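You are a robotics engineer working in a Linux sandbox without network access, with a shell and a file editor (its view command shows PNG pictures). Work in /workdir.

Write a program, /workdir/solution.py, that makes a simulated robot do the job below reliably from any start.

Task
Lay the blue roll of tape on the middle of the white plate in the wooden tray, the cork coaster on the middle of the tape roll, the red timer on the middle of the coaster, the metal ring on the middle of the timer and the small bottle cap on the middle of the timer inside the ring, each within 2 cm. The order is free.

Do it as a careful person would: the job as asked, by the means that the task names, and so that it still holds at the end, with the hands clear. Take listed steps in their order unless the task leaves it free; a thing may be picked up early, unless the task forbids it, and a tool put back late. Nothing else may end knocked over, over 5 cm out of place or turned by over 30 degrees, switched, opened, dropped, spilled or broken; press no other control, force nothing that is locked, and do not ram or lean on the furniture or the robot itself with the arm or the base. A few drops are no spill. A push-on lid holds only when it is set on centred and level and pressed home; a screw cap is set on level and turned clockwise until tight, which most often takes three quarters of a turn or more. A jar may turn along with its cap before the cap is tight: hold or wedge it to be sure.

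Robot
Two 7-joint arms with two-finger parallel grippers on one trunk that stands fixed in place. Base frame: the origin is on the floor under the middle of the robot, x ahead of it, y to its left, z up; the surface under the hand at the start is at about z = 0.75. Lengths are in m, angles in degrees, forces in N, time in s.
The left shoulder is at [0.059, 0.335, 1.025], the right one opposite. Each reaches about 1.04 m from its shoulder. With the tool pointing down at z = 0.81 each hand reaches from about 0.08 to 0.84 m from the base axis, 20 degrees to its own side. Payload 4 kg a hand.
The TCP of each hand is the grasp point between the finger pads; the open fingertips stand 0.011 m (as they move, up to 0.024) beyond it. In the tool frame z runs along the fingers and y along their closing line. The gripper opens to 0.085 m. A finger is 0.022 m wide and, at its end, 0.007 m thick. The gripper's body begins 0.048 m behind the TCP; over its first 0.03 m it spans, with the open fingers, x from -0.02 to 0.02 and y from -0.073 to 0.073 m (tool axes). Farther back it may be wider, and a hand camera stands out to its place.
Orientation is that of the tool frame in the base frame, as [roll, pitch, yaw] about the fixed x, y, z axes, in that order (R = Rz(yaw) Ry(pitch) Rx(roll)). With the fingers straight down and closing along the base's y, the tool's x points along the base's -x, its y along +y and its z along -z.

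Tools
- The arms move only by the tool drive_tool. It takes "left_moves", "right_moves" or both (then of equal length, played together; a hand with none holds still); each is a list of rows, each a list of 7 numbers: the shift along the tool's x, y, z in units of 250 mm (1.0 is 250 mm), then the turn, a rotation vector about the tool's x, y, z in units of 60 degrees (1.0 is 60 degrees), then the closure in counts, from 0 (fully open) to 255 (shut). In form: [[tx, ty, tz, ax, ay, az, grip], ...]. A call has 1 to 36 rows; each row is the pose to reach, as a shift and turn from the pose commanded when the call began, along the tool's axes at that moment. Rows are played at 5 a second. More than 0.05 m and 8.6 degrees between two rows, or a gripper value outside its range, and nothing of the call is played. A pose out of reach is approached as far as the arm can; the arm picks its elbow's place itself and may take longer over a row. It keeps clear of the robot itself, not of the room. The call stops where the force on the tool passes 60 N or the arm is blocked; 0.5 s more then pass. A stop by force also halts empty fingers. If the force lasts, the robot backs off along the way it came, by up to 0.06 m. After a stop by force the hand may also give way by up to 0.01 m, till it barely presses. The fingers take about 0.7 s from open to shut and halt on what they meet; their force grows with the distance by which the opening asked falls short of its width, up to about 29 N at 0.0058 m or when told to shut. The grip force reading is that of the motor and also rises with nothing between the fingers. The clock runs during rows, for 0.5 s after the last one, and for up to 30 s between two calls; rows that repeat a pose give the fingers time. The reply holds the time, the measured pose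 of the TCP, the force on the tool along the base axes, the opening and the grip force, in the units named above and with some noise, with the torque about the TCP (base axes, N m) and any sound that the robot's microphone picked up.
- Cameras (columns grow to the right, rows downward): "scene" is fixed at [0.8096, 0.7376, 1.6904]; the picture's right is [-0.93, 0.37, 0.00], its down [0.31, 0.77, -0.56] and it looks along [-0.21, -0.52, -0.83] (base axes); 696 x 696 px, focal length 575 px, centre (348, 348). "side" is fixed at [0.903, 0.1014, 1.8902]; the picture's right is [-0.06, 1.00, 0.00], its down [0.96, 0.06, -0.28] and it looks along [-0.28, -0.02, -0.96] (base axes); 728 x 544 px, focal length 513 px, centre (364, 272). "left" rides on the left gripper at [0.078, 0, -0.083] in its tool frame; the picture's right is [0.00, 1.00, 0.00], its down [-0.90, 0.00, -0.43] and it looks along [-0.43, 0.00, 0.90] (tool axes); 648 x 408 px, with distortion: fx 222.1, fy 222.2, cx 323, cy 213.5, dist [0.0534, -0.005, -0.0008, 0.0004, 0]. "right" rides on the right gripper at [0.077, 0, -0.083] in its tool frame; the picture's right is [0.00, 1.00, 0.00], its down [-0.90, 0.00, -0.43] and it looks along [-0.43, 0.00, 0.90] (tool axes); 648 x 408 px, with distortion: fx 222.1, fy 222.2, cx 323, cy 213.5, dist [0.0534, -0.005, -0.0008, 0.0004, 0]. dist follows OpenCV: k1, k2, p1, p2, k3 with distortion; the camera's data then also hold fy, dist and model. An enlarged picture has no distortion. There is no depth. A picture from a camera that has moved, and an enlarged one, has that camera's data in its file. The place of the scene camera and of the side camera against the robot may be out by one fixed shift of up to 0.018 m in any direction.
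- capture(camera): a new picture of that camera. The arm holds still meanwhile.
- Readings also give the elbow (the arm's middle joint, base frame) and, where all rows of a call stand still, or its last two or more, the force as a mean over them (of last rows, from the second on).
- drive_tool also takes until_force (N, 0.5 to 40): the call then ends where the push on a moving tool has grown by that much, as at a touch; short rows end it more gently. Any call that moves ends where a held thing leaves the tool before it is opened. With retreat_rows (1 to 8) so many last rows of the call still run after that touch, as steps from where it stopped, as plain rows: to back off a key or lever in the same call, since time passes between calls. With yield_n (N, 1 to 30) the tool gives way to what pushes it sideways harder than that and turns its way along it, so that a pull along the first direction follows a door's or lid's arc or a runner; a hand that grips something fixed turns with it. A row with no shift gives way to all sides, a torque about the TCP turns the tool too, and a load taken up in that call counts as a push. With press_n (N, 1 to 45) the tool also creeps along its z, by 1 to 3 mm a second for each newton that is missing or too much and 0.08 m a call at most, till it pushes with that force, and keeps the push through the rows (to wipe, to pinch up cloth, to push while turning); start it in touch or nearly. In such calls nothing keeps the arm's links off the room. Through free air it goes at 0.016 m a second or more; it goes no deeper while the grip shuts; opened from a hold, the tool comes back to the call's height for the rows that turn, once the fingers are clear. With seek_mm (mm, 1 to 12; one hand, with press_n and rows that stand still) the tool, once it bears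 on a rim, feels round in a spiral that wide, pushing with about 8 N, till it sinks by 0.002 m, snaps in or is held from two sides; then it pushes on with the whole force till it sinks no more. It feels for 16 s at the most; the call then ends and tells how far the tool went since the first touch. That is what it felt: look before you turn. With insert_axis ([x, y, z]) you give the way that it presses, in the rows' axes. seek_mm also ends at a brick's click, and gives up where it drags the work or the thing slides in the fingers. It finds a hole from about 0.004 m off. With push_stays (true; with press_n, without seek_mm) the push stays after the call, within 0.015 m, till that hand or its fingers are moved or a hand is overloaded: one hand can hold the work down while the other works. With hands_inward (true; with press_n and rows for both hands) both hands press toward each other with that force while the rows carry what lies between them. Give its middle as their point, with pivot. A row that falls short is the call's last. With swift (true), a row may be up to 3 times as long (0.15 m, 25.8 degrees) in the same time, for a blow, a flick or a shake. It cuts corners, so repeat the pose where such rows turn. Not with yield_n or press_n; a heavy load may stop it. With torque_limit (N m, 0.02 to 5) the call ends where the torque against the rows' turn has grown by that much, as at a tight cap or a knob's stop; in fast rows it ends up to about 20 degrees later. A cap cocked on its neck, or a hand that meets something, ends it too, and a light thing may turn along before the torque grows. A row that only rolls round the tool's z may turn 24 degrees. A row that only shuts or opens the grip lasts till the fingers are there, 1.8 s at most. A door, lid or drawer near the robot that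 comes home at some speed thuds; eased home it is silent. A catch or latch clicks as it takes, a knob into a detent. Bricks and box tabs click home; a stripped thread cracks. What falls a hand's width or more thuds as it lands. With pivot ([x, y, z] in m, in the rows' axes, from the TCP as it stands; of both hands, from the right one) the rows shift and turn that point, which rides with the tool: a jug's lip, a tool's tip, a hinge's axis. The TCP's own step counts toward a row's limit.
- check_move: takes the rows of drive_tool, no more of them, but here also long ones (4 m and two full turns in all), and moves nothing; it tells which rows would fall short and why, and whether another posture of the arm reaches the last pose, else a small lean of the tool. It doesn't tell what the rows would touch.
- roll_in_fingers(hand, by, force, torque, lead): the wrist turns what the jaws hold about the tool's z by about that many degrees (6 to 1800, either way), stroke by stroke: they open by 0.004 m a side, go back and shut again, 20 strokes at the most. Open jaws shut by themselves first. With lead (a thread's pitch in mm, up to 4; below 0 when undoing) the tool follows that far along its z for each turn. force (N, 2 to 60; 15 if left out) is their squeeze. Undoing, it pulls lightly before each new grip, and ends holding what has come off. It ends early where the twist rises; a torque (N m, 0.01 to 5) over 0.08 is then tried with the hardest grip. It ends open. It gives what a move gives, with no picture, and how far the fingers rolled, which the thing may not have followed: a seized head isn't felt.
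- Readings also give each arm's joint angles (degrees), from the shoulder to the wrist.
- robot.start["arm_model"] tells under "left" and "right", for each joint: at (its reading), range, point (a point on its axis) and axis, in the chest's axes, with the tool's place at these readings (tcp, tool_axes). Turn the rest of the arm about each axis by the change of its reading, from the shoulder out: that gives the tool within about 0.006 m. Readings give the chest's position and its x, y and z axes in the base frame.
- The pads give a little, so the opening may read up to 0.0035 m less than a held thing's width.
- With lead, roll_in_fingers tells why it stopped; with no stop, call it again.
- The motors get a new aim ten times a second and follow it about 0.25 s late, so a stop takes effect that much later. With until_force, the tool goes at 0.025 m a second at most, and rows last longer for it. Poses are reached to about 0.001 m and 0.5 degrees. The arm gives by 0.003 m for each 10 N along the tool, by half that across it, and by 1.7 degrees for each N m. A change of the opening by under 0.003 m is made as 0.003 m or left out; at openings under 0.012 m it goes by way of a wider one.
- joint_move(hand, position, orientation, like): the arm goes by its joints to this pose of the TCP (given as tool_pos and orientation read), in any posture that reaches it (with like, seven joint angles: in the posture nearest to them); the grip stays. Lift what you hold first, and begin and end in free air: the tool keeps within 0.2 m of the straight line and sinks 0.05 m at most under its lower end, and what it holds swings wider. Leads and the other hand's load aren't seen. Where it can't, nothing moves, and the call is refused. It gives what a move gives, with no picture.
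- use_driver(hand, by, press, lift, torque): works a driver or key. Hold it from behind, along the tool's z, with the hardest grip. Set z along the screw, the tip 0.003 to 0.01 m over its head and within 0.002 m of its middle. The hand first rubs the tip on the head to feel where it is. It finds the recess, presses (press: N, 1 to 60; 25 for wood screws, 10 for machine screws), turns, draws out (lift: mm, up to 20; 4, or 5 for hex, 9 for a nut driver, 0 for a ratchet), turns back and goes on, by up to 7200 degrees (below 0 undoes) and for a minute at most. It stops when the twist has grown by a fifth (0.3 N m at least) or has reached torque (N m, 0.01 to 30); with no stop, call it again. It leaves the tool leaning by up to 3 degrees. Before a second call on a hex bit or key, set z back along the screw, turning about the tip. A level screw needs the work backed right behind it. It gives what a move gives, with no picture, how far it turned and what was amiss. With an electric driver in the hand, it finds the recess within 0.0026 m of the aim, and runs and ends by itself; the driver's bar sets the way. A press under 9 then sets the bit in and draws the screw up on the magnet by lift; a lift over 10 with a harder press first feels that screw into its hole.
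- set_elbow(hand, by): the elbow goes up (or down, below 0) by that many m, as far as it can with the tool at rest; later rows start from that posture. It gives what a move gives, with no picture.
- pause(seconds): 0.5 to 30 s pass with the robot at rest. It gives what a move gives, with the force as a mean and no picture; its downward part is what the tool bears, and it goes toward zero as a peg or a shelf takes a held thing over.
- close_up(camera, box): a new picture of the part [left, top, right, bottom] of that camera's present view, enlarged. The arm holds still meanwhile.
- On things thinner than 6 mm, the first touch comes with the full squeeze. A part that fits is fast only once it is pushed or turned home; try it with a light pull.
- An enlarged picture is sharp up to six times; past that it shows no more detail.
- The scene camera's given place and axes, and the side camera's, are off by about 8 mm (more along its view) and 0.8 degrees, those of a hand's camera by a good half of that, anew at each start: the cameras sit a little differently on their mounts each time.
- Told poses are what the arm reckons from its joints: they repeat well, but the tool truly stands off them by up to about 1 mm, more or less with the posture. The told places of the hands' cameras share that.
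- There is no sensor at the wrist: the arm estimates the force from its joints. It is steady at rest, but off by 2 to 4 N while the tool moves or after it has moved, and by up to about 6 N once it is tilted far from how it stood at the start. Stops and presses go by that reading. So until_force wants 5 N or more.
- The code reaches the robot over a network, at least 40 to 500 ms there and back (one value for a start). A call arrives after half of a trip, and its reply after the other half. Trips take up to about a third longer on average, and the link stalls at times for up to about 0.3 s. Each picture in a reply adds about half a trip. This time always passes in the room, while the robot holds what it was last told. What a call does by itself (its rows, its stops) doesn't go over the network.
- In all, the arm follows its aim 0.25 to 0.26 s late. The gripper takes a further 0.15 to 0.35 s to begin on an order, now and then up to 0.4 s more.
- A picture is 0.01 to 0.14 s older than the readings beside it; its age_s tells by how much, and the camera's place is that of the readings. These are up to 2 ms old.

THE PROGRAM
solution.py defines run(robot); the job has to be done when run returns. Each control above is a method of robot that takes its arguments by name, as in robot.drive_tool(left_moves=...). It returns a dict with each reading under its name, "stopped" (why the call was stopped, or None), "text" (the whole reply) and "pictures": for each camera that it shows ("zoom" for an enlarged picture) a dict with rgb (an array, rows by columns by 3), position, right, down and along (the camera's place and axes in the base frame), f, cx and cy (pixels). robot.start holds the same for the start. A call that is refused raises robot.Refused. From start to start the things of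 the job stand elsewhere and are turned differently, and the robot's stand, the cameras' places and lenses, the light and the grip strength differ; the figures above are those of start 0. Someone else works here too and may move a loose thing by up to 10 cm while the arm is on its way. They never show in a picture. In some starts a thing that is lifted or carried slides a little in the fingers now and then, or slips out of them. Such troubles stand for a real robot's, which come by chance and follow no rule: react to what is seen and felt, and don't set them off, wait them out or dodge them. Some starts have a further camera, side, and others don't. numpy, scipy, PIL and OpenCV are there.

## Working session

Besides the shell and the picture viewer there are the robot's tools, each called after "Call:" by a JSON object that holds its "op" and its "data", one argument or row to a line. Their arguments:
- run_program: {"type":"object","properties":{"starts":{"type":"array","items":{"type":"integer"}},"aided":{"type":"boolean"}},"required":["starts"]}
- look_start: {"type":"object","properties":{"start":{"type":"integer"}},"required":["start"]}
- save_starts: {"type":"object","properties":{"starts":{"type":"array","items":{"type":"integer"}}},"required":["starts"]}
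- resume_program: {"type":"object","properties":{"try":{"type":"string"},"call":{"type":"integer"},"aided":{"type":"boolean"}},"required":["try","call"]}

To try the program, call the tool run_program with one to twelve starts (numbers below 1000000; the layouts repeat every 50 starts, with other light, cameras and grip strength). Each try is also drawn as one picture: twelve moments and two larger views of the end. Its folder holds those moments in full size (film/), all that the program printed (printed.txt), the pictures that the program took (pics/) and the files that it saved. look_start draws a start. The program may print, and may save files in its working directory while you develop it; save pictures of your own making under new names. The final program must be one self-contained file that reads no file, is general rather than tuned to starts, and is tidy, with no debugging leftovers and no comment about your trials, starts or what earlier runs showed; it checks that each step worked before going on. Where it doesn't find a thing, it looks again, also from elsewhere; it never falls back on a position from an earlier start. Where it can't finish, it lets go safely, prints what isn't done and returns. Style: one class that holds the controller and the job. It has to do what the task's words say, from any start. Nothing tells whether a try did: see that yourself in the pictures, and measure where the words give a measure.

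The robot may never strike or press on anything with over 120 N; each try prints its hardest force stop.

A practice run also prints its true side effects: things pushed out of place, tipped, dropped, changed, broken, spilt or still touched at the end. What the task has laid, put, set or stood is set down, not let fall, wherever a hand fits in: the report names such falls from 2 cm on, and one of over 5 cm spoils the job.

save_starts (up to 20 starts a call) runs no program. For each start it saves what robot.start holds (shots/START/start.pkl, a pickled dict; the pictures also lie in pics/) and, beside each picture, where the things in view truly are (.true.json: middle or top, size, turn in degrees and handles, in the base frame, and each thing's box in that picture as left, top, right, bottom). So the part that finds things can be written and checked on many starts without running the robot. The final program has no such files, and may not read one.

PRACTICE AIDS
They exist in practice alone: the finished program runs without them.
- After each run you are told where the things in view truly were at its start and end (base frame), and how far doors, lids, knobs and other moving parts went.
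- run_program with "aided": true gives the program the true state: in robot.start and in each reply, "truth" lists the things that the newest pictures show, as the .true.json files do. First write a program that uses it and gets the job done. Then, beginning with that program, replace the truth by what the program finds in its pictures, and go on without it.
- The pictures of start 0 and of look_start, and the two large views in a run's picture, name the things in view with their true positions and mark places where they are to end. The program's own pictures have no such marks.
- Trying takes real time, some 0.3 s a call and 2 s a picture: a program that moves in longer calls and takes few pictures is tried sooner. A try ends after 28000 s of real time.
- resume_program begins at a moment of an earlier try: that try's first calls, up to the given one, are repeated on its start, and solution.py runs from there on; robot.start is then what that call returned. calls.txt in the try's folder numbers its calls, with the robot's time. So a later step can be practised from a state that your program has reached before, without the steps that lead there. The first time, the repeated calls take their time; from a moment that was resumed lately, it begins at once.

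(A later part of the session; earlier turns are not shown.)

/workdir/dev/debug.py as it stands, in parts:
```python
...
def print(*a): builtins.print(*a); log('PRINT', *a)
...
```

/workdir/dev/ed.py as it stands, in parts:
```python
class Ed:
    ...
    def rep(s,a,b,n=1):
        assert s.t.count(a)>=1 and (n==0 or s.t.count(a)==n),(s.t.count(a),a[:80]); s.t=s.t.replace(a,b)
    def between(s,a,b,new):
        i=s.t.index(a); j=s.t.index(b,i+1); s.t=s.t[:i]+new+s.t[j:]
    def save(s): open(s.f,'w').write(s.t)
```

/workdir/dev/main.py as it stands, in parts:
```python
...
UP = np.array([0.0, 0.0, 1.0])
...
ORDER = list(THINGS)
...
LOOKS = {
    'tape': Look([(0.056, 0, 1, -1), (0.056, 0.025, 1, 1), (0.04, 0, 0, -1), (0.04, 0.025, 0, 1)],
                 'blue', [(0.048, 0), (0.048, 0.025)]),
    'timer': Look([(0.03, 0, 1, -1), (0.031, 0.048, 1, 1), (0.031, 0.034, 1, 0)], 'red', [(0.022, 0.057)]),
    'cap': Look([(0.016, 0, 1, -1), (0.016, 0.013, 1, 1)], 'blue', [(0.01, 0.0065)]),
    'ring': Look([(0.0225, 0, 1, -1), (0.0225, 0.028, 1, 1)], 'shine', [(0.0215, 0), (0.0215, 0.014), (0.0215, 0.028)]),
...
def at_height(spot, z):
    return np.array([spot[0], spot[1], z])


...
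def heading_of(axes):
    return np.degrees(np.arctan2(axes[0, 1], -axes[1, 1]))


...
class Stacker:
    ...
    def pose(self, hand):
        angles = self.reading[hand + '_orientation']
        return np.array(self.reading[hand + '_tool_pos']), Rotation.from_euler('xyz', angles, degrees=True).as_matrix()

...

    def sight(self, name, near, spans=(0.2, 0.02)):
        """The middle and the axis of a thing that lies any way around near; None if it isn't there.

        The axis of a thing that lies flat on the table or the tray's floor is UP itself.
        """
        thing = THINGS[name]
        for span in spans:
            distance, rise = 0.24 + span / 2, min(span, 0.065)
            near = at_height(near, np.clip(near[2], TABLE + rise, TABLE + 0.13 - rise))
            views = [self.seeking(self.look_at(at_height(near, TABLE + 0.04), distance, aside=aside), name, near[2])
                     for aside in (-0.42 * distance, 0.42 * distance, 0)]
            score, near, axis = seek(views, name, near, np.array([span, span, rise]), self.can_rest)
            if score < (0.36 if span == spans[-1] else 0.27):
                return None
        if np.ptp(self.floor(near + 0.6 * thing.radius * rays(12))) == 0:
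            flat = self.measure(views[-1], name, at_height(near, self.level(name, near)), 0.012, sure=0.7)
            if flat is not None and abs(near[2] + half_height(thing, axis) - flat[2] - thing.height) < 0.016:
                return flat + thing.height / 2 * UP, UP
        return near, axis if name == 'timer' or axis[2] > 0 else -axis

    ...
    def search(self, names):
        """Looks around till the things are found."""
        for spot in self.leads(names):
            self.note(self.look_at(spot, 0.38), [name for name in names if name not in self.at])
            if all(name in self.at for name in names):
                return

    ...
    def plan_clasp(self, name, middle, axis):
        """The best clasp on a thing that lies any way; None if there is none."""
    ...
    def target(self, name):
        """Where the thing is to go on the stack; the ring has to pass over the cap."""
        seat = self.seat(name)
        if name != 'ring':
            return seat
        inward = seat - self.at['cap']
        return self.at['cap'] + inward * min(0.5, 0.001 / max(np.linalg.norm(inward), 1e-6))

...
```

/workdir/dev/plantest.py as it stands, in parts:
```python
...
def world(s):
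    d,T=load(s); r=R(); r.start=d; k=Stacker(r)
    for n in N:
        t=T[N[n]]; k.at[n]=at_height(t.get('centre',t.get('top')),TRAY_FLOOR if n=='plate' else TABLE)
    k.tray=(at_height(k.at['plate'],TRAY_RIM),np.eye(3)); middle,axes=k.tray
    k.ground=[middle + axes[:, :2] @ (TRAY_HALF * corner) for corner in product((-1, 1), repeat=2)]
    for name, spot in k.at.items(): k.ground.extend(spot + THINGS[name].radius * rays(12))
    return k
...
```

```bash
cd /workdir/dev; sed -n 860,1320p main.py
```

```text
            picks = self.headings(grip, start, body)
            places = self.headings(grip, goal, body)[:1] if picks else []
            for (pick_cost, pick), (place_cost, place) in product(picks, places):
                alike = sum(old.hands == hands and abs(old.pick - pick) < 25 for old in tried)
                across = max(-SIDES[hand] * start[1] for hand in hands)
                cost = pick_cost + place_cost + abs(lean - jaws.lean) / 15 + 2 * alike + max(across, 0) / 0.05
                if abs(pick - place) < 160:
                    options.append((cost, grip._replace(pick=pick, place=place)))
        return min(options, key=lambda option: option[0])[1] if options else None

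    def plan_clasp(self, name, middle, axis):
        """The best clasp on a thing that lies any way; None if there is none."""
        options, tried = [], self.tried_at(middle, name, Clasp)
        way, steep = (axis, 0.75) if JAWS[name].aside else (UP, 0.45)
        level = self.level(name, middle)
        for (point, line, width), play in product(closing_lines(name, middle, axis), (0.022, 0.01)):
            opening, down = min(width + play, OPEN), unit(line[2] * line - UP)
            body = np.vstack([hand_points(opening), *gripper_parts(width)])
            for lean, depth in product(range(-40, 61, 10), (0.008, 0.003, -0.001, -0.005)):
                axes = np.column_stack([np.cross(line, down), line, down]) @ stance(0, 0).T @ stance(0, lean)
                position = point + (depth - fingertip(width)) * axes[:, 2]
                points = position + body @ axes.T
                if -way @ axes[:, 2] < steep or (points[:, 2] - self.floor(points) < margin(body)).any():
                    continue
                if (room := (self.clearance(points, name, level) - margin(body)).min()) < 0:
                    continue
                cost, landing = best_landing(name, (middle - position) @ axes, axis @ axes, body)
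                cost += lean_cost(lean) + 2 * abs(line[2]) + (max(0.012 - room, 0) - depth - play) / 0.005
                for hand in SIDES if landing else ():
                    turn = (heading_of(axes) - self.bearing(hand, middle) + 180) % 360 - 180
                    if abs(turn) < 125 and (strain := self.strain({hand: (position, axes)})) < 0:
                        alike = sum(hand in old.hands and old.pose[1][:, 1] @ line > 0.9 for old in tried)
                        awkward = (turn / 90) ** 2 + max(strain + 0.03, 0) / 0.02 + max(-SIDES[hand] * middle[1], 0) / 0.1
                        options.append((cost + awkward + 3 * alike,
                                        Clasp(name, [hand], width, opening, (position, axes), way, landing)))
        return min(options, key=lambda option: option[0])[1] if options else None

    def landing_pose(self, clasp, spot):
        """The pose in which the clasped thing is set down on spot, with the least turn; None if there is none."""
        (hand,), (lean, offset), now = clasp.hands, clasp.landing, heading_of(clasp.pose[1])
        for heading in sorted(self.bearing(hand, spot) + np.arange(-90, 91, 15), key=lambda heading: abs(heading - now)):
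            axes = stance(heading, lean)
            pose = spot + axes @ stance(0, lean).T @ offset, axes
            if self.strain({hand: pose}) < -0.01 and self.room([pose], hand_points(OPEN), clasp.name, TABLE) > 0.015:
                return pose if abs(heading - now) < 160 else None
        return None

    def free_spots(self, name, near):
        """Spots on the table with room for the thing, the nearest first."""
        known = cv2.convexHull(np.float32([point[:2] for point in self.ground]))
        spots = level_grid(TABLE_MIDDLE, (TABLE_SPAN / 0.03).astype(int), 0.03).reshape(-1, 3)
        edge, gap = THINGS[name].radius * rays(16), 0.02 if name == 'coaster' else 0.04
        for spot in spots[np.argsort(apart(spots, near))]:
            on_table = cv2.pointPolygonTest(known, spot[:2].tolist(), True) > 0.025 and self.beyond_tray(spot) > 0
            if on_table and self.clearance(spot + edge, name, TABLE).min() > gap:
                yield spot

    def is_handy(self, name, spot):
        """Whether the thing could be taken to the stack from anywhere close around spot."""
        goal = at_height(self.at['plate'], stack_level(name))
        return all(self.plan(name, spot + nudge, goal) for nudge in 0.012 * rays(4))

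    # ------------------------------------------------------------ handling

    def locate(self, hands, name, near, span):
        """Where the hands' cameras show the thing close to near; None if they don't."""
        spots = [spot for hand in hands if (spot := self.measure(self.view(hand), name, near, span)) is not None]
        return np.mean(spots, axis=0) if spots else None

    def has_moved(self, hands, name):
        """Looks at the thing and its neighbours; gives how far it is from where it was, or None if it isn't seen."""
        views = [self.view(hand) for hand in hands]
        self.note(views[0], [other for other in self.at if other != name and other not in self.stack])
        spots = [spot for view in views if (spot := self.spy(view, name)) is not None]
        if not spots:
            return None
        before, self.at[name] = self.at[name], np.mean(spots, axis=0)
        return apart(self.at[name], before)

    def hover(self, poses, name, opening):
        """Takes the hands to poses over the thing; tells whether it is still there."""
        self.travel(poses, opening)
        moved = self.has_moved(poses, name)
        if moved is None:
            self.lose(name, self.at[name])
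        return moved is not None and moved < 0.01

    def pick(self, grip, goal):
        """Takes hold of the thing; False if that has to be planned anew."""
        name, jaws = grip.name, JAWS[grip.name]
        self.tried.append((grip, self.at[name]))
        if not self.hover(hold(grip, self.at[name] + HOVER * UP, grip.pick), name, jaws.opening):
            return False
        spot = self.at[name]
        route = [hold(grip, place + lift * UP, heading) for place, lift, heading in
                 ((spot, 0, grip.pick), (spot, HOVER, grip.pick), (goal, 0.05, grip.place), (goal, 0, grip.place))]
        if not self.can_follow(route):
            return False
        self.move(route[1], step=0.01)
        if self.move(route[0], step=0.01, until_force=8):
            self.shift(grip.hands, 0.002 * UP)
        if (self.has_moved(grip.hands, name) or 0) > 0.005:
            return False
        if max(self.aim[hand][0][2] - route[0][hand][0][2] for hand in grip.hands) > THINGS[name].height / 2:
            return False
        if name == 'coaster':
            self.move(hold(grip, spot, grip.pick, PINCH), step=0.003)
        else:
            self.set_jaws(*grip.hands, jaws.width - 0.012)
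        self.take(grip)
        return True

    def take(self, grip):
        self.held = grip
        self.stack = [layer for layer in self.stack if layer != grip.name]
        self.check_hold()

    def check_hold(self):
        """Raises a setback if the fingers don't stand as wide as the held thing."""
        if any(abs(self.reading[hand + '_grip_width'] - self.held.width) > 0.006 for hand in self.held.hands):
            raise Setback(f'the {self.held.name} is not in the fingers')

    def carry(self, spot, heading, **options):
        """Moves the held thing, as it was gripped, to spot."""
        touched = self.move(hold(self.held, spot, heading, PINCH), **options)
        self.check_hold()
        return touched

    def held_at(self, heading):
        """Where the held thing is, if it hasn't shifted in the grip."""
        poses = hold(self.held, np.zeros(3), heading, PINCH)
        return np.mean([self.pose(hand)[0] - poses[hand][0] for hand in poses], axis=0)

    def drift(self, heading):
        """How far the held thing is seen from where the grip should have it."""
        expected = self.held_at(heading)
        spot = self.locate(self.held.hands, self.held.name, expected, 0.012)
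        if spot is None and self.held.name == 'coaster':
            raise Setback('the coaster is not seen level between the hands')
        return np.zeros(3) if spot is None else spot - expected

    def target(self, name):
        """Where the thing is to go on the stack; the ring has to pass over the cap."""
        seat = self.seat(name)
        if name != 'ring':
            return seat
        inward = seat - self.at['cap']
        return self.at['cap'] + inward * min(0.5, 0.001 / max(np.linalg.norm(inward), 1e-6))

    def see_top(self, hands, span):
        """Measures the top of the stack anew; tells whether it was seen."""
        top = self.stack[-1]
        spot = self.locate(hands, top, self.at[top], span)
        if spot is not None:
            if apart(spot, self.at[top]) > 0.01:
                self.shift_stack(spot - self.at[top])
            self.at[top] = spot
        return spot is not None

    def cruise(self, spot):
        """The height at which a carried thing clears the tray's walls and what stands at spot."""
        tops = [at[2] + THINGS[name].height for name, at in self.at.items()
                if name != self.held.name and apart(at, spot) < 0.2]
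        return max(TRAY_TOP, spot[2], *tops) + 0.022

    def bring(self, spot, heading, from_heading):
        """Lifts the held thing and carries it to above spot."""
        here = self.held_at(from_heading)
        if here[2] < self.cruise(here) - 0.005:
            self.carry(at_height(here, self.cruise(here)), from_heading, step=0.02)
        self.carry(at_height(spot, self.cruise(spot)), heading, step=0.025)

    def lower(self, spot, heading):
        """Lowers the held thing onto spot; gives how far above it the touch came, or None without one."""
        hands = self.held.hands
        if self.held.name == 'coaster':
            if self.carry(spot + 0.0005 * UP, heading, step=0.004, until_force=7):
                self.shift(hands, 0.001 * UP)
            return self.held_at(heading)[2] - spot[2]
        before = 0
        for _ in range(4):
            if not self.carry(spot - 0.007 * UP, heading, step=0.001, until_force=5):
                return None
            early = self.held_at(heading)[2] - spot[2]
            if early < 0.003 or abs(early - before) < 0.0015:
                break
            before = early
            self.shift(hands, 0.003 * UP)
        return early

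    def release(self):
        grip, self.held = self.held, None
        if grip.name == 'coaster':
            self.move({hand: (self.aim[hand][0] - side * (SPREAD - PINCH) * self.aim[hand][1][:, 1], self.aim[hand][1])
                       for hand, side in grip.hands.items()}, step=0.003)
        else:
            self.set_jaws(*grip.hands, JAWS[grip.name].opening)
        self.rise(grip.hands)

    def set_down(self, heading, spot=None):
        """Sets the held thing down on spot, or on the stack, and opens only once its support is felt."""
        name, hands = self.held.name, self.held.hands
        for _ in range(3):
            goal = self.target(name) if spot is None else spot
            if not self.carry(goal + 0.02 * UP, heading, step=0.01, until_force=7):
                drift = self.drift(heading)
                self.carry(goal - drift + 0.02 * UP, heading, step=0.005)
                early = self.lower(goal - drift, heading)
                if early is not None and early < (0.008 if name == 'ring' and spot is None else 0.016):
                    self.at[name] = goal
                    return self.release()
            self.shift(hands, 0.025 * UP, step=0.01)
            if spot is None and not self.see_top(hands, 0.012):
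                break
        raise Setback(f'the {name} found no proper support')

    def transfer(self, name):
        """Lays the thing on the stack; False if there is no grip for that."""
        for _ in range(8):
            if name not in self.at:
                self.find(name)
            goal = self.target(name)
            grip = self.plan(name, self.at[name], goal)
            if grip is None:
                return False
            if self.pick(grip, goal):
                break
        else:
            raise Setback(f'the {name} could not be gripped')
        try:
            self.bring(goal - 0.07 * stance(grip.place, 0)[:, 0], grip.place, grip.pick)
            if not self.see_top(grip.hands, 0.12):
                raise Setback(f'the {self.stack[-1]} is not where it was')
            self.bring(self.target(name), grip.place, grip.place)
            self.set_down(grip.place)
        except Setback:
            self.put_back()
            raise
        self.stack.append(name)
        return True

    def put_back(self):
        """After a setback, returns a thing that is still held to where it came from."""
        if self.held:
            self.check_hold()
            origin = self.at[self.held.name]
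            self.bring(origin, self.held.pick, heading_of(self.aim[next(iter(self.held.hands))][1]))
            self.set_down(self.held.pick, origin)

    def let_go(self):
        """Frees the hands wherever they are: lowers what they still hold till it touches, opens and rises."""
        if self.held:
            hands = self.held.hands
            here = np.mean([self.aim[hand][0] for hand in hands], axis=0)
            self.lose(self.held.name, here)
            if all(self.reading[hand + '_grip_width'] > self.held.width - 0.006 for hand in hands):
                self.shift(hands, (TABLE - here[2]) * UP, step=0.005, until_force=6)
            self.release()
        self.rest(self.busy)

    def relocate(self, name, middle, axis, suits):
        """Takes a thing, however it lies, to the nearest free spot that suits; False if there is no way."""
        clasp = self.plan_clasp(name, middle, axis)
        radius, view = THINGS[name].radius, None
        for spot in self.free_spots(name, middle) if clasp else ():
            if apart(spot, middle) > 2 * radius + 0.05 and (landing := self.landing_pose(clasp, spot)) and suits(spot):
                if view is None or apart(view['position'], spot) > 0.15:
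                    view = self.look_at(spot, 0.3)
                if is_bare(view, spot, radius + 0.01):
                    break
        else:
            return False
        (hand,), (position, axes) = clasp.hands, clasp.pose
        self.tried.append((clasp, middle))
        self.travel({hand: (position + 0.035 * clasp.way + (HOVER - 0.035) * UP, axes)}, clasp.opening)
        if not self.can_follow([{hand: (p + lift * UP, frame)} for (p, frame), lift in
                                ((clasp.pose, 0), (clasp.pose, HOVER), (landing, HOVER), (landing, 0))]):
            raise Setback(f'the arm cannot follow the way planned for the {name}')
        if self.move({hand: (position + 0.035 * clasp.way, axes)}, step=0.01, until_force=8) or \
                self.move({hand: (position, axes)}, step=0.003, until_force=7):
            self.shift([hand], 0.002 * clasp.way)
        if np.linalg.norm(self.aim[hand][0] - position) > 0.012:
            self.shift([hand], 0.02 * clasp.way)
            raise Setback(f'something is in the way to the {name}')
        self.set_jaws(hand, clasp.width - 0.012)
        self.take(clasp)
        cruise = max(self.cruise(middle), self.cruise(spot))
        self.shift([hand], max(cruise - middle[2] + half_height(THINGS[name], axis), 0.02) * UP, step=0.015)
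        for lift in (cruise - TABLE, 0.02):
            self.move({hand: (landing[0] + lift * UP, landing[1])}, step=0.02)
        self.move({hand: (landing[0] - 0.015 * UP, landing[1])}, step=0.001, until_force=5)
        self.release()
        self.at[name] = spot
        return True

    def find(self, name):
        """Looks for a missing thing, first where it was lost, and stands it on the table unless it lies flat."""
        if name not in LOOKS:
            self.search([name])
        for near in chain([self.lost[name]] if name in self.lost else [], self.leads([name])) if name in LOOKS else ():
            middle, axis = self.sight(name, near) or (None, None)
            if axis is UP:
                self.at[name] = middle - THINGS[name].height / 2 * UP
            elif axis is not None:
                self.relocate(name, middle, axis, lambda spot: self.is_handy(name, spot))
            if name in self.at:
                break
        if name not in self.at:
            raise Setback(f'the {name} was not found in a place where it can be gripped')

    def plan_slide(self, start, goal):
        """The hand, its offset from the coaster and its axes for drawing it from start to goal; None if there is none."""
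        swept = [p + THINGS['coaster'].radius * rays(16) for p in np.linspace(start, goal, 20)]
        gaps = [self.clearance(edge, 'coaster', TABLE).min() for edge in swept]
        if min(gaps) < min(0.008, gaps[0] - 0.001):
            return None
        body, options = hand_points(SLIDE_OPENING), []
        for hand, lean, heading in product(SIDES, (0, -10, 10, 20), range(-90, 91, 30)):
            axes = stance(heading, lean)
            offset = (THINGS['coaster'].height + 0.011 * abs(axes[2, 0])) * UP - fingertip(SLIDE_OPENING) * axes[:, 2]
            way = np.linspace(start, goal, 8) + offset
            if max(self.stretch({hand: (p, axes)}) for p in way) < 0:
                room = self.room([(p, axes) for p in way], body, 'coaster', TABLE)
                cost = abs(lean) / 10 + abs(heading - self.bearing(hand, start)) / 90 + max(0.025 - room, 0) / 0.005
                if room > 0.005:
                    options.append((cost + apart(start, self.shoulder[hand]), hand, offset, axes))
        return min(options, key=lambda option: option[0])[1:] if options else None

    def slide_coaster(self, goal):
        """Draws the coaster along the table under the fingertips; it lags behind them, so this takes several strokes."""
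        for _ in range(12):
            start = self.at.get('coaster', goal)
            plan = self.plan_slide(start, goal)
            if apart(start, goal) < 0.012 or plan is None:
                return
            hand, offset, axes = plan
            if not self.hover({hand: (start + offset + HOVER * UP, axes)}, 'coaster', SLIDE_OPENING):
                continue
            stroke = (goal - start) * min(1, 0.07 / apart(start, goal))
            first = self.at['coaster'] + offset - 0.2 * stroke
            if self.move({hand: (first + 0.006 * UP, axes)}, step=0.01, until_force=8):
                continue
            if (self.has_moved([hand], 'coaster') or 0) < 0.01:
                self.shift([hand], -0.01 * UP, step=0.001, until_force=5)
                path = [{hand: (self.aim[hand][0] + share * stroke, axes)} for share in np.linspace(0, 1, 8)]
                self.reading.update(self.robot.drive_tool(**self.rows(path), press_n=7))
                self.aim[hand] = self.pose(hand)
                self.shift([hand], HOVER * UP)
                self.has_moved([hand], 'coaster')

    def set_aside(self, name, suits):
        """Moves a thing that lies flat to the nearest free spot that suits; False if there is no way."""
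        here = self.at[name]
        if name != 'coaster':
            seen = self.sight(name, here + THINGS[name].height / 2 * UP, spans=[0.02])
            if seen is None:
                self.lose(name, here)
            return seen is None or self.relocate(name, *seen, suits)
        for spot in filter(suits, self.free_spots(name, here) if here[2] == TABLE else ()):
            if self.plan_slide(here, spot):
                self.slide_coaster(spot)
                return True
        return False

    def make_room(self, name):
        """For a thing that cannot be taken to the stack from where it lies: moves it, or else a neighbour."""
        here = self.at[name]
        if self.set_aside(name, lambda spot: apart(spot, here) > 0.03 and self.is_handy(name, spot)):
            return
        loose = [other for other in self.at if other != name and other not in self.stack]
        for other in sorted(loose, key=lambda other: apart(self.at[other], here)):
            if apart(self.at[other], here) < 0.25 and self.set_aside(
                    other, lambda spot: apart(spot, here) > 0.25 and self.is_handy(other, spot)):
                return
        raise Setback(f'there is no way to grip the {name}')

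    # ------------------------------------------------------------ the job

    def advance(self):
        """Checks the stack and does the next step; False once it is complete."""
        self.inspect()
        for name in self.lost:
            if name not in self.at:
                self.find(name)
                return True
        name = self.stack[-1]
        if self.lies_well(name):
            if self.stack == ORDER:
                return False
            name = ORDER[len(self.stack)]
        if name == self.stack[-1] == 'ring' or not self.transfer(name):
            self.make_room(name)
        return True

    def attempt(self, step):
        """Runs a step; after a setback, frees the hands and gives None."""
        try:
            return step()
        except (Setback, self.robot.Refused) as trouble:
            print('Setback:', trouble)
        try:
            self.let_go()
        except (Setback, self.robot.Refused) as trouble:
            print('While letting go:', trouble)
        return None

    def work(self):
        for _ in range(2):
            if not self.ground:
                self.attempt(self.survey)
        setbacks = 0
        for _ in range(36 if self.ground else 0):
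            going = self.attempt(self.advance)
            setbacks += going is None
            if going is False or setbacks > 8:
                break
        self.attempt(lambda: self.rest(self.busy))
        undone = [name for name in ORDER if name not in self.stack or not self.lies_well(name, TOLERANCE)]
        print('Not done: ' + ', '.join(undone) if undone else 'The stack is complete.')


def run(robot):
    Stacker(robot).work()
```

```bash
cd /workdir/dev; cat debug.py; cat mk.sh; cat sm.sh; cat ed.py; cat p2.py; ls /workdir /workdir/dev
```

```text
# ======================================================== development only
import pickle, traceback, time, builtins
np.set_printoptions(precision=4, suppress=True, linewidth=200)
LOG = open('log.txt', 'w')
def log(*a): builtins.print(*a, file=LOG, flush=True)
def print(*a): builtins.print(*a); log('PRINT', *a)
TN = {'tape': 'masking tape', 'coaster': 'coaster', 'timer': 'kitchen timer', 'cap': 'lid', 'ring': 'napkin ring', 'plate': 'side plate_top'}
DZ = {'tape': -.0125, 'coaster': -.003, 'timer': -.017, 'cap': -.0065, 'ring': -.014, 'plate': -.006}
class Spy:
    def __init__(s, r): s._r = r; s.start = r.start; s.Refused = r.Refused; s.T = {}; s.n = 0; s.take(r.start)
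    def take(s, rep):
        for x in rep.get('truth') or []:
            k = x['name'] + ('_top' if 'top' in x else '')
            if k in TN.values() or k in ('dial', 'wooden tray_top'): s.T[k] = x
        return rep
    def true(s, n):
        t = s.T.get(TN[n])
        return None if t is None else np.array(t.get('centre', t.get('top'))) + UP * DZ[n]
    def __getattr__(s, k):
        def f(**kw):
            s.n += 1; rep = s.take(getattr(s._r, k)(**kw))
            if k == 'check_move' and 'every row is in reach' not in rep['text']: log('   CHECK', rep['text'][:400], list(rep))
            elif k not in ('capture', 'check_move'):
                extra = [l for l in rep['text'].splitlines() if not l.startswith(('left_', 'right_', 'clock', 'chest', 'stopped')) and 'joints allow' not in l]
                hs = [h for h in SIDES if h + '_moves' in kw or kw.get('hand') == h]
                who = [f.name for f in traceback.extract_stack()[-5:-1] if f.name not in ('move', 'f', 'g')][-2:]
                log(f"  #{s.n} {rep['clock']:.0f}", '/'.join(who), *[f"{h[0]} {rep[h+'_tool_pos']} J{[round(a) for a in rep[h+'_joint angles']]} F{rep[h+'_ft_force']} w{rep[h+'_grip_width']}" for h in hs], (rep['stopped'] or '')[:120], extra or '')
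            return rep
        return f
_seek, _bare = seek, is_bare
def seek(*a): r = _seek(*a); log('     seek %.2f' % r[0], r[1], r[2]); return r
def is_bare(*a): r = _bare(*a); log('     bare', r, a[1]); return r
class Dev(Stacker):
    CHEAT = False
    nview = 0
    def view(s, camera):
        v = super().view(camera); s.nview += 1; v['id'] = s.nview
        v['who'] = '/'.join(f.name for f in traceback.extract_stack()[-4:-1] if f.name[0] != '<' and f.name != 'g')
        d = {k: x for k, x in v.items() if k != 'tints'}
        d.update(camera=camera, T={n: s.robot.true(n) for n in TN}, tilt={n: s.robot.T.get(TN[n], {}).get('tilt') for n in TN}, at=dict(s.at), held=s.held and s.held.name, stack=list(s.stack),
                 pose=s.pose(camera) if camera in SIDES else None, width=s.reading.get(camera + '_grip_width'))
        if isinstance(s.held, Grip) and s.robot.true(s.held.name) is not None:
            h = next(iter(s.held.hands)); ax = s.pose(h)[1]; hd = np.degrees(np.arctan2(ax[0, 1], -ax[1, 1]))
            log('   HELD', s.held.name, ((s.robot.true(s.held.name) - s.held_at(hd)) @ (stance(hd, 0) * [1, -1, -1]) * 1e3).round(1), 'tilt', d['tilt'][s.held.name])
        pickle.dump(d, open(f'v{s.nview:03d}.pkl', 'wb'))
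        return v
    def measure(s, view, name, near, span, sure=0.45):
        got = super().measure(view, name, near, span, sure)
        score, spot = scan(view, THINGS[name], near, span); spot, share, grown, _ = fit(view, THINGS[name], spot)
        t = s.robot.true(name); e = None if t is None else (spot - t) * 1e3
        if ('note' not in ''.join(f.name for f in traceback.extract_stack()[-4:])) or (got is not None and (t is None or apart(got, t) > .005)):
            log(f"     v{view['id']} {view['who']} {name} {'ok' if got is not None else 'NO'} sc {score:.2f} sh {share:.2f} gr {grown*1e3:.1f}", spot.round(4) if e is None else 'err %.1f %.1f %.1f' % tuple(e), 'tilt', s.robot.T.get(TN[name], {}).get('tilt'))
        if s.CHEAT and t is not None and np.max(span) < .13 and name != 'plate':
            ok = np.all(np.abs(t - near)[:2] < span + .003) and abs(t[2] - near[2]) < .012
            if ok != (got is not None) or (ok and apart(got, t) > .004):
                if ok and apart(t, view['position']) > .15 and got is None: return None
                log('     CHEAT', name, ok); return at_height(t, near[2]) if ok else None
        return got
    def calibrate(s, hand):
        super().calibrate(hand); t = s.robot.true('plate')
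        log('CAL', hand, s.mount[hand][:3] * 1e3, np.degrees(s.mount[hand][3:]), None if t is None else (s.at['plate'] - t) * 1e3)
    def survey(s):
        super().survey(); log('SURVEY', s.at, 'tray', s.tray[0], np.degrees(np.arctan2(s.tray[1][1, 0], s.tray[1][0, 0])))
    def pick(s, grip, goal):
        log('PICK', grip.name, grip.hands, grip.lean, round(grip.pick), round(grip.place), s.at[grip.name], goal); return super().pick(grip, goal)
    def sight(s, name, near, spans=(0.2, 0.02)):
        r = super().sight(name, near, spans); t = s.robot.true(name)
        if t is not None: t = t - UP * DZ[name]
        log('SIGHT', name, near, '->', r, 'true', t, s.robot.T.get(TN[name], {}).get('tilt'), 'err', None if r is None or t is None else (1e3 * (r[0] - r[1] * .014 * (name == 'timer') - t)).round(1)); return r
    def plan_clasp(s, name, middle, axis):
        c = super().plan_clasp(name, middle, axis)
        if c: A = c.pose[1]; log('CLASP', name, c.hands, c.width, c.opening, 'head %.0f lean %.0f roll %.0f' % (heading_of(A), np.degrees(np.arctan2(A[2,0], -A[2,2])), np.degrees(np.arcsin(A[2,1]))), c.pose[0], 'land', c.landing)
        else: log('CLASP none', name, middle, axis)
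        return c
    DROP = {}
    def bring(s, spot, heading, from_heading):
        name = s.held.name; here = s.held_at(from_heading)
        if s.DROP.get(name) and apart(here, spot) > .1:
            kind = s.DROP[name].pop(0); rng = np.random.default_rng(s.robot.n + int(here[0] * 1e4))
            a, b = at_height(here, s.cruise(here)), at_height(spot, s.cruise(spot))
            line = np.linspace(a, at_height(s.at['plate'], b[2]), 400); R = THINGS[name].radius
            if kind == 'wall': k = np.argmin(np.abs(s.beyond_tray(line) + .006 - rng.uniform(-.9, .9) * R))
            elif kind == 'in': k = np.argmin(np.abs(apart(line, s.at['plate']) - rng.uniform(.03, .12)))
            elif kind == 'top': k = np.argmin(np.abs(apart(line, s.at['plate']) - rng.uniform(.005, .045)))
            s.carry(a, from_heading, step=.02); hd = from_heading + (heading - from_heading) * k / 400
            if kind != 'wall': line[k, 2] = b[2]
            s.carry(line[k], hd, step=.025)
            h = next(iter(s.held.hands)); s.set_jaws(h, JAWS[name].opening); s.shift([h], .03 * UP); s.set_jaws(h, .006)
            log('FORCED', name, kind, line[k]); s.check_hold()
        super().bring(spot, heading, from_heading)
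    def lower(s, spot, heading):
        e = super().lower(spot, heading); log('   early', e); return e
    def drift(s, heading):
        d = super().drift(heading); log('   drift', d * 1e3); return d
    def inspect(s):
        super().inspect(); log('STACK', s.stack, [round(float(apart(s.at[n], s.seat(n))) * 1e3, 1) for n in s.stack[1:]], 'cpu %.0f' % time.process_time())
def run(robot):
    s = Dev(Spy(robot))
    try: s.work()
    except Exception: log(traceback.format_exc()); raise
#!/bin/bash
# mk.sh [extra lines]  -> solution.py with development wrapper
cd /workdir; cat dev/main.py dev/debug.py > solution.py; for x in "$@"; do if [ -f "$x" ]; then cat "$x"; else echo "$x"; fi >> solution.py; done; python3 -c "import ast;ast.parse(open('solution.py').read())"
#!/bin/bash
for d in "$@"; do echo "== $d"; grep -h -E 'SIGHT|CLASP|FORCED|PRINT|STACK|Error' /workdir/runs/$d/log.txt | sed -e 's/array//g; s/  */ /g; s/cpu.*//' | awk '/STACK/{n=gsub(/,/,","); if($0==p) next; p=$0} {print}' | cut -c1-170; done
class Ed:
    def __init__(s,f='main.py'): s.f=f; s.t=open(f).read()
    def rep(s,a,b,n=1):
        assert s.t.count(a)>=1 and (n==0 or s.t.count(a)==n),(s.t.count(a),a[:80]); s.t=s.t.replace(a,b)
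    def between(s,a,b,new):
        i=s.t.index(a); j=s.t.index(b,i+1); s.t=s.t[:i]+new+s.t[j:]
    def save(s): open(s.f,'w').write(s.t)
from plantest import *
rng=np.random.default_rng(int(sys.argv[1]) if len(sys.argv)>1 else 0)
def ax(tilt,az): t,a=np.radians([tilt,az]); return np.array([np.sin(t)*np.cos(a),np.sin(t)*np.sin(a),np.cos(t)])
R_=[(2,'timer',[.677,-.202,.781],ax(90,-90)),(2,'tape',[.656,.271,.801],ax(35,-90)),(3,'timer',[.661,-.378,.781],ax(90,-90)),(3,'cap',[.762,.103,.7655],UP),
(4,'ring',[.554,.049,.773],ax(90,0)),(4,'timer',[.648,-.131,.79],ax(90,90)),(4,'tape',[.591,.242,.792],ax(37,110)),(5,'ring',[.592,.178,.82],ax(18,180)),(5,'cap',[.705,.173,.8185],UP),
(5,'timer',[.426,-.2,.781],ax(90,180)),(5,'tape',[.527,.174,.794],ax(38,160)),(7,'timer',[.645,-.173,.79],ax(90,94)),(7,'tape',[.585,.201,.791],ax(34,90)),
(4,'ring',[.552,.049,.773],ax(90,90)),(4,'timer',[.619,-.1,.79],ax(90,90)),(4,'timer',[.5,-.3,.781],-UP),(2,'cap',[.762,.254,.7655],UP),(7,'cap',[.75,.135,.7655],UP),(4,'cap',[.605,.2,.7655],UP),(4,'cap',[.657,.0,.779],UP),(4,'cap',[.56,.0,.766],ax(90,0)),(4,'ring',[.65,.0,.784],ax(15,0)),(4,'ring',[.61,.0,.782],ax(90,90)),(4,'tape',[.55,.0,.806],ax(85,180)),(4,'tape',[.63,.0,.79],ax(12,0))]
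for s,n,c,a in R_:
    k=world(s); c=np.array(c)
    for m in ORDER[1:ORDER.index(n)]: k.at[m]=k.target(m); k.stack.append(m)
    del k.at[n]; t0=time.time(); cl=k.plan_clasp(n,c,a); t1=time.time()
    if cl is None: print(s,n,c,'NONE'); continue
    for spot in k.free_spots(n,c):
        L=k.landing_pose(cl,spot)
        if L and k.is_handy(n,spot): break
    else: print(s,n,'no landing'); continue
    A=cl.pose[1]; aw=L[1]@A.T@a
    print(s,n,c,cl.hands,'w',cl.width,'head %.0f lean %.0f roll %.0f'%(heading_of(A),np.degrees(np.arctan2(A[2,0],-A[2,2])),np.degrees(np.arcsin(A[2,1]))),'->',spot[:2],'head %.0f lean %d tilt %.0f'%(heading_of(L[1]),cl.landing[0],np.degrees(np.arccos(np.clip(aw[2],-1,1)))),'%.0f %.0fs'%(t1-t0,time.time()-t1),flush=True)
/workdir:
dev
pics
runs
shots
solution.py
start0

/workdir/dev:
base.py
common.py
debug.py
e.py
e1.py
e2.py
e3.py
e4.py
ed.py
ev1.py
ev2.py
f2.py
f3.out
f3.py
f4.py
fall.py
g.py
hg.py
hm.py
js.py
js2.py
m.png
m1.png
m_scene0.png
m_scene12.png
m_scene24.png
m_scene36.png
m_side.png
main.py
main_v1.py
main_v2.py
main_v3.py
mk.sh
mont.py
o1.txt
o2.txt
p2.out
p2.py
plantest.py
recs.py
rv.py
see.py
slips.py
sm.sh
st.pk
st.py
t1.py
vs.py
x_drop.py
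```

```bash
cd /workdir/dev; cat plantest.py; cat > p3.py <<'E'
from plantest import *
rng=np.random.default_rng(0)
def ax(tilt,az): t,a=np.radians([tilt,az]); return np.array([np.sin(t)*np.cos(a),np.sin(t)*np.sin(a),np.cos(t)])
for s in (4,7):
  for az in (0,90,180,270):
    o=ax(90,az)
    for n,r,z,a in (('cap',.075,.778,ax(20,az+180)),('cap',.0635,.783,ax(90,az)),('cap',.073,.786,ax(80,az+90)),('ring',.08,.787,ax(20,az+180)),('ring',.08,.797,ax(90,az+90)),('ring',.072,.795,ax(70,az))):
        k=world(s); c=at_height(k.at['plate']+r*o,z)
        for m in ORDER[1:ORDER.index(n)]: k.at[m]=k.target(m); k.stack.append(m)
        del k.at[n]; cl=k.plan_clasp(n,c,a)
        if cl is None: print(s,az,n,r,a.round(2),'NONE',flush=True); continue
        A=cl.pose[1]
        print(s,az,n,r,a.round(2),cl.hands,'w',cl.width,'head %.0f lean %.0f roll %.0f'%(heading_of(A),np.degrees(np.arctan2(A[2,0],-A[2,2])),np.degrees(np.arcsin(A[2,1]))),'land',cl.landing[0],flush=True)
E
timeout 550 python3 p3.py
```

```text
import sys,time; from common import *
import main; from main import *
np.set_printoptions(precision=3,suppress=True,linewidth=170)
N={'tape':'masking tape','coaster':'coaster','timer':'kitchen timer','cap':'lid','ring':'napkin ring','plate':'side plate_top'}
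class R: pass
def world(s):
    d,T=load(s); r=R(); r.start=d; k=Stacker(r)
    for n in N:
        t=T[N[n]]; k.at[n]=at_height(t.get('centre',t.get('top')),TRAY_FLOOR if n=='plate' else TABLE)
    k.tray=(at_height(k.at['plate'],TRAY_RIM),np.eye(3)); middle,axes=k.tray
    k.ground=[middle + axes[:, :2] @ (TRAY_HALF * corner) for corner in product((-1, 1), repeat=2)]
    for name, spot in k.at.items(): k.ground.extend(spot + THINGS[name].radius * rays(12))
    return k
if __name__=='__main__':
  for s in starts():
    k=world(s); out=[]
    for n in ORDER[1:]:
        t0=time.time(); g=k.plan(n,k.at[n],k.target(n))
        if g is None:
            k.slide_coaster=lambda spot: (out.append(f'SLIDE {k.at["coaster"][:2]}->{spot[:2]}'),k.at.update(coaster=spot),True)[-1]
            k.look_at=lambda *a:None; main.is_bare=lambda *a:True
            k.sight=lambda m,p,spans:(p+UP*THINGS[m].height/2,UP); k.travel=lambda *a:1/0
            try:
                for _ in range(3):
                    k.make_room(n); g=k.plan(n,k.at[n],k.target(n))
                    if g: break
            except Setback as e: out.append('FAIL '+str(e))
            out.append('%.0fs'%(time.time()-t0))
        out.append(f"{n[:2]}:"+(''.join(h[0] for h in g.hands)+f" {g.lean} {g.pick:.0f}>{g.place:.0f}" if g else 'NONE'))
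        k.at[n]=k.target(n); k.stack.append(n)
    print(s,' | '.join(out),flush=True)
4 0 cap 0.075 [-0.34  0.    0.94] NONE
4 0 cap 0.0635 [1. 0. 0.] NONE
4 0 cap 0.073 [0.   0.98 0.17] NONE
4 0 ring 0.08 [-0.34  0.    0.94] NONE
4 0 ring 0.08 [0. 1. 0.] NONE
4 0 ring 0.072 [0.94 0.   0.34] NONE
4 90 cap 0.075 [-0.   -0.34  0.94] ['left'] w 0.032 head -76 lean 20 roll -5 land 35
4 90 cap 0.0635 [0. 1. 0.] ['left'] w 0.032 head -90 lean 50 roll -0 land -25
4 90 cap 0.073 [-0.98  0.    0.17] ['left'] w 0.032 head 3 lean 10 roll 15 land -30
4 90 ring 0.08 [-0.   -0.34  0.94] ['left'] w 0.046 head -76 lean 20 roll -5 land 40
4 90 ring 0.08 [-1.  0.  0.] ['left'] w 0.046 head 0 lean 40 roll 30 land -30
4 90 ring 0.072 [0.   0.94 0.34] ['left'] w 0.046 head -90 lean 40 roll -0 land -20
4 180 cap 0.075 [ 0.34 -0.    0.94] ['left'] w 0.032 head -0 lean 10 roll -0 land 30
4 180 cap 0.0635 [-1.  0.  0.] ['left'] w 0.032 head -0 lean 50 roll -0 land -25
4 180 cap 0.073 [-0.   -0.98  0.17] ['left'] w 0.032 head -84 lean -0 roll -29 land 50
4 180 ring 0.08 [ 0.34 -0.    0.94] ['left'] w 0.046 head -0 lean 10 roll -0 land 30
4 180 ring 0.08 [-0. -1.  0.] ['right'] w 0.046 head 90 lean -10 roll 15 land 55
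4 180 ring 0.072 [-0.94  0.    0.34] ['left'] w 0.046 head -0 lean 50 roll -0 land -15
4 270 cap 0.075 [0.   0.34 0.94] ['right'] w 0.032 head 76 lean 20 roll 5 land 35
4 270 cap 0.0635 [-0. -1.  0.] ['right'] w 0.032 head 90 lean 50 roll 0 land -25
4 270 cap 0.073 [ 0.98 -0.    0.17] ['right'] w 0.032 head 3 lean 10 roll -15 land 55
4 270 ring 0.08 [0.   0.34 0.94] ['right'] w 0.046 head 76 lean 20 roll 5 land 40
4 270 ring 0.08 [ 1. -0.  0.] ['right'] w 0.046 head -0 lean 40 roll -30 land -30
4 270 ring 0.072 [-0.   -0.94  0.34] ['right'] w 0.046 head 90 lean 40 roll 0 land -20
7 0 cap 0.075 [-0.34  0.    0.94] NONE
7 0 cap 0.0635 [1. 0. 0.] NONE
7 0 cap 0.073 [0.   0.98 0.17] NONE
7 0 ring 0.08 [-0.34  0.    0.94] NONE
7 0 ring 0.08 [0. 1. 0.] NONE
7 0 ring 0.072 [0.94 0.   0.34] NONE
7 90 cap 0.075 [-0.   -0.34  0.94] ['left'] w 0.032 head -76 lean 20 roll -5 land 35
7 90 cap 0.0635 [0. 1. 0.] ['left'] w 0.032 head -90 lean 50 roll -0 land -25
7 90 cap 0.073 [-0.98  0.    0.17] ['left'] w 0.032 head 3 lean 10 roll 15 land -30
7 90 ring 0.08 [-0.   -0.34  0.94] ['left'] w 0.046 head -76 lean 20 roll -5 land 40
7 90 ring 0.08 [-1.  0.  0.] ['left'] w 0.046 head 0 lean 40 roll 30 land -30
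7 90 ring 0.072 [0.   0.94 0.34] ['left'] w 0.046 head -90 lean 40 roll -0 land -20
7 180 cap 0.075 [ 0.34 -0.    0.94] ['right'] w 0.032 head -0 lean 10 roll -0 land 30
7 180 cap 0.0635 [-1.  0.  0.] ['right'] w 0.032 head -0 lean 50 roll -0 land -25
7 180 cap 0.073 [-0.   -0.98  0.17] ['left'] w 0.032 head -84 lean -0 roll -29 land 50
7 180 ring 0.08 [ 0.34 -0.    0.94] ['right'] w 0.046 head -0 lean 10 roll -0 land 30
7 180 ring 0.08 [-0. -1.  0.] ['right'] w 0.046 head 90 lean -20 roll 15 land 55
7 180 ring 0.072 [-0.94  0.    0.34] ['right'] w 0.046 head -0 lean 50 roll -0 land -15
7 270 cap 0.075 [0.   0.34 0.94] ['right'] w 0.032 head 76 lean 10 roll 5 land 30
7 270 cap 0.0635 [-0. -1.  0.] ['right'] w 0.032 head 90 lean 50 roll 0 land -25
7 270 cap 0.073 [ 0.98 -0.    0.17] ['right'] w 0.032 head 6 lean 0 roll -29 land 50
7 270 ring 0.08 [0.   0.34 0.94] ['right'] w 0.046 head 76 lean 10 roll 5 land 30
7 270 ring 0.08 [ 1. -0.  0.] ['right'] w 0.046 head -0 lean 40 roll -30 land -30
7 270 ring 0.072 [-0.   -0.94  0.34] ['right'] w 0.046 head 90 lean 40 roll 0 land -20
```

```bash
cd /workdir/dev; cp main.py main_v4.py; python3 - <<'E'
from ed import Ed
e=Ed()
e.rep("def sight(self, name, near, spans=(0.2, 0.02)):","def sight(self, name, near, spans=(0.2, 0.02), sure=0.36):")
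e.rep("if score < (0.36 if span == spans[-1] else 0.27):","if score < (sure if span == spans[-1] else 0.27):")
e.between("        if name not in LOOKS:\n            self.search([name])","            if axis is UP:\n                self.at[name] = middle",
'''        if name in LOOKS:
            likely = [(self.lost[name], 0.35)] if name in self.lost else []
            leads = chain(likely, ((near, 0.41) for near in self.leads([name])))
        else:
            leads = ()
            self.search([name])
        for near, sure in leads:
            middle, axis = self.sight(name, near, sure=sure) or (None, None)
''')
e.save()
e=Ed('debug.py')
e.rep("def sight(s, name, near, spans=(0.2, 0.02)):\n        r = super().sight(name, near, spans)","def sight(s, name, near, spans=(0.2, 0.02), sure=0.36):\n        r = super().sight(name, near, spans, sure)")
e.save()
E
./mk.sh "Dev.DROP={'tape':['wall'],'timer':['wall'],'cap':['wall'],'ring':['wall']}"
```

```text
(no output)
```

Call:
{"op": "run_program", "data": {
  "starts": [15,27,28,29],
  "aided": true
}}

```text
start 15: the program ran to its end; ended at 812 s after 398 calls; force stops 0; side effects: none; picture: runs/016_start15/film.png
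truly, at the start (base frame, m): masking tape middle [0.579, 0.399, 0.762], turned 22.0 degrees; side plate top [0.765, 0.0, 0.765], turned -90.0 degrees; coaster middle [0.396, -0.033, 0.753], turned -161.0 degrees; kitchen timer middle [0.613, -0.528, 0.767], turned 56.0 degrees; coaster top [0.396, -0.033, 0.756], turned -161.0 degrees; napkin ring middle [0.459, 0.139, 0.764], turned -121.0 degrees; dial middle [0.613, -0.528, 0.798], turned to 0.0 degrees (shut 0.0, open 355.0); lid middle [0.805, 0.35, 0.756], turned -90.0 degrees
truly, at the end (base frame, m): masking tape middle [0.766, 0.001, 0.778], turned -42.0 degrees; side plate top [0.765, 0.0, 0.765], turned -90.0 degrees; coaster middle [0.766, 0.002, 0.793], turned -178.0 degrees; kitchen timer middle [0.767, 0.001, 0.813], turned 99.0 degrees; coaster top [0.766, 0.002, 0.796], turned -178.0 degrees; napkin ring middle [0.769, 0.001, 0.872], turned -102.0 degrees; dial middle [0.767, 0.001, 0.844], turned to 0.5 degrees (shut 0.0, open 355.0); lid middle [0.768, 0.001, 0.865], turned 118.0 degrees
truly, parts that move: dial turns from 0 (shut) to 355 (open) degrees: 0 at the start, 0 to 0.5 on the way, 0.5 at the end; box end flap turns from 0 (shut) to 90 (open) degrees: 0 at the start, 0 to 0 on the way, 0 at the end
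Setback: the tape is not in the fingers
Setback: the timer is not in the fingers
Setback: the cap is not in the fingers
Setback: the ring is not in the fingers
The stack is complete.

start 27: the program ran to its end; ended at 753 s after 409 calls; force stops 0; side effects: water bottle/cap was dropped, not set down; picture: runs/016_start27/film.png
truly, at the start (base frame, m): masking tape middle [0.668, 0.379, 0.762], turned 3.0 degrees; side plate top [0.73, 0.003, 0.765], turned -90.0 degrees; coaster middle [0.498, -0.125, 0.753], turned -13.0 degrees; kitchen timer middle [0.643, -0.514, 0.767], turned 75.0 degrees; coaster top [0.498, -0.125, 0.756], turned -13.0 degrees; napkin ring middle [0.522, 0.187, 0.764], turned 137.0 degrees; dial middle [0.643, -0.514, 0.798], turned to 0.0 degrees (shut 0.0, open 355.0); lid middle [0.77, 0.353, 0.756], turned -90.0 degrees; side plate middle [0.73, 0.003, 0.769], turned -90.0 degrees; wooden tray middle [0.73, 0.003, 0.781], turned -90.0 degrees
truly, at the end (base frame, m): masking tape middle [0.73, 0.003, 0.778], turned -8.0 degrees; side plate top [0.73, 0.003, 0.765], turned -90.0 degrees; coaster middle [0.73, 0.002, 0.793], turned -2.0 degrees; kitchen timer middle [0.727, 0.0, 0.813], turned 148.0 degrees; coaster top [0.73, 0.002, 0.796], turned -2.0 degrees; napkin ring middle [0.509, 0.091, 0.764], turned 138.0 degrees; dial middle [0.727, 0.0, 0.844], turned to 0.2 degrees (shut 0.0, open 355.0); lid middle [0.752, 0.197, 0.765], turned 102.0 degrees
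truly, parts that move: dial turns from 0 (shut) to 355 (open) degrees: 0 at the start, 0 to 0.2 on the way, 0.2 at the end; box end flap turns from 0 (shut) to 90 (open) degrees: 0 at the start, 0 to 0 on the way, 0 at the end
Setback: the tape is not in the fingers
Setback: the timer is not in the fingers
Setback: the timer is not in the fingers
Setback: the cap is not in the fingers
Setback: there is no way to grip the cap
Setback: there is no way to grip the cap
Setback: there is no way to grip the cap
Setback: there is no way to grip the cap
Setback: there is no way to grip the cap
Not done: cap, ring

start 28: the program ran to its end; ended at 708 s after 381 calls; force stops 0; side effects: none; picture: runs/016_start28/film.png
truly, at the start (base frame, m): masking tape middle [0.72, 0.601, 0.762], turned -73.0 degrees; side plate top [0.78, 0.109, 0.765], turned -90.0 degrees; coaster middle [0.536, 0.144, 0.753], turned 44.0 degrees; kitchen timer middle [0.886, -0.248, 0.767], turned -41.0 degrees; coaster top [0.536, 0.144, 0.756], turned 44.0 degrees; napkin ring middle [0.432, 0.354, 0.764], turned -142.0 degrees; dial middle [0.886, -0.248, 0.798], turned to 0.0 degrees (shut 0.0, open 355.0); lid middle [0.82, 0.459, 0.756], turned -90.0 degrees; side plate middle [0.78, 0.109, 0.769], turned -90.0 degrees
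truly, at the end (base frame, m): masking tape middle [0.78, 0.11, 0.778], turned -134.0 degrees; side plate top [0.78, 0.109, 0.765], turned -90.0 degrees; coaster middle [0.782, 0.109, 0.793], turned 30.0 degrees; kitchen timer middle [0.782, 0.108, 0.813], turned -59.0 degrees; coaster top [0.782, 0.109, 0.796], turned 30.0 degrees; napkin ring middle [0.782, 0.108, 0.872], turned -56.0 degrees; dial middle [0.782, 0.108, 0.844], turned to 0.0 degrees (shut 0.0, open 355.0); lid middle [0.782, 0.109, 0.865], turned 36.0 degrees
truly, parts that move: dial turns from 0 (shut) to 355 (open) degrees: 0 at the start, 0 to 0 on the way, 0 at the end; box end flap turns from 0 (shut) to 90 (open) degrees: 0 at the start, 0 to 0 on the way, 0 at the end; tuck tab turns from 0 (shut) to 80 (open) degrees: 3.1 at the start, 3.1 to 3.1 on the way, 3.1 at the end
Setback: the tape is not in the fingers
Setback: the timer is not in the fingers
Setback: the cap is not in the fingers
Setback: the ring is not in the fingers
The stack is complete.

start 29: the program ran to its end; ended at 1347 s after 616 calls; force stops 0; side effects: napkin ring was dropped, not set down; picture: runs/016_start29/film.png
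truly, at the start (base frame, m): masking tape middle [0.524, 0.627, 0.762], turned 112.0 degrees; side plate top [0.68, 0.13, 0.765], turned -90.0 degrees; coaster middle [0.383, -0.105, 0.753], turned 151.0 degrees; kitchen timer middle [0.596, -0.185, 0.767], turned 128.0 degrees; coaster top [0.383, -0.105, 0.756], turned 151.0 degrees; napkin ring middle [0.4, 0.484, 0.764], turned -99.0 degrees; dial middle [0.596, -0.185, 0.798], turned to 0.0 degrees (shut 0.0, open 355.0); lid middle [0.72, 0.48, 0.756], turned -90.0 degrees; side plate middle [0.68, 0.13, 0.769], turned -90.0 degrees; wooden tray middle [0.68, 0.13, 0.781], turned -90.0 degrees
truly, at the end (base frame, m): masking tape middle [0.678, 0.13, 0.778], turned 61.0 degrees; side plate top [0.68, 0.13, 0.765], turned -90.0 degrees; coaster middle [0.678, 0.131, 0.793], turned 128.0 degrees; kitchen timer middle [0.679, 0.129, 0.813], turned 171.0 degrees; coaster top [0.678, 0.131, 0.796], turned 128.0 degrees; napkin ring middle [0.678, 0.245, 0.782], turned -178.0 degrees; dial middle [0.679, 0.129, 0.844], turned to 0.8 degrees (shut 0.0, open 355.0); lid middle [0.68, 0.13, 0.865], turned 5.0 degrees
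truly, parts that move: dial turns from 0 (shut) to 355 (open) degrees: 0 at the start, 0 to 1.6 on the way, 0.8 at the end; box end flap turns from 0 (shut) to 90 (open) degrees: 0 at the start, 0 to 1.7 on the way, 1.7 at the end; tuck tab turns from 0 (shut) to 80 (open) degrees: 3.1 at the start, 1.2 to 3.1 on the way, 1.6 at the end; rear dust flap turns from 0 (shut) to 120 (open) degrees: 1.5 at the start, 1.5 to 2 on the way, 2 at the end
Setback: the tape is not in the fingers
Setback: the timer is not in the fingers
Setback: the cap is not in the fingers
Setback: the ring is not in the fingers
Setback: the ring is not in the fingers
Setback: something is in the way to the ring
Setback: something is in the way to the ring
Setback: the arm cannot follow the way planned for the ring
Setback: something is in the way to the ring
Not done: ring
```

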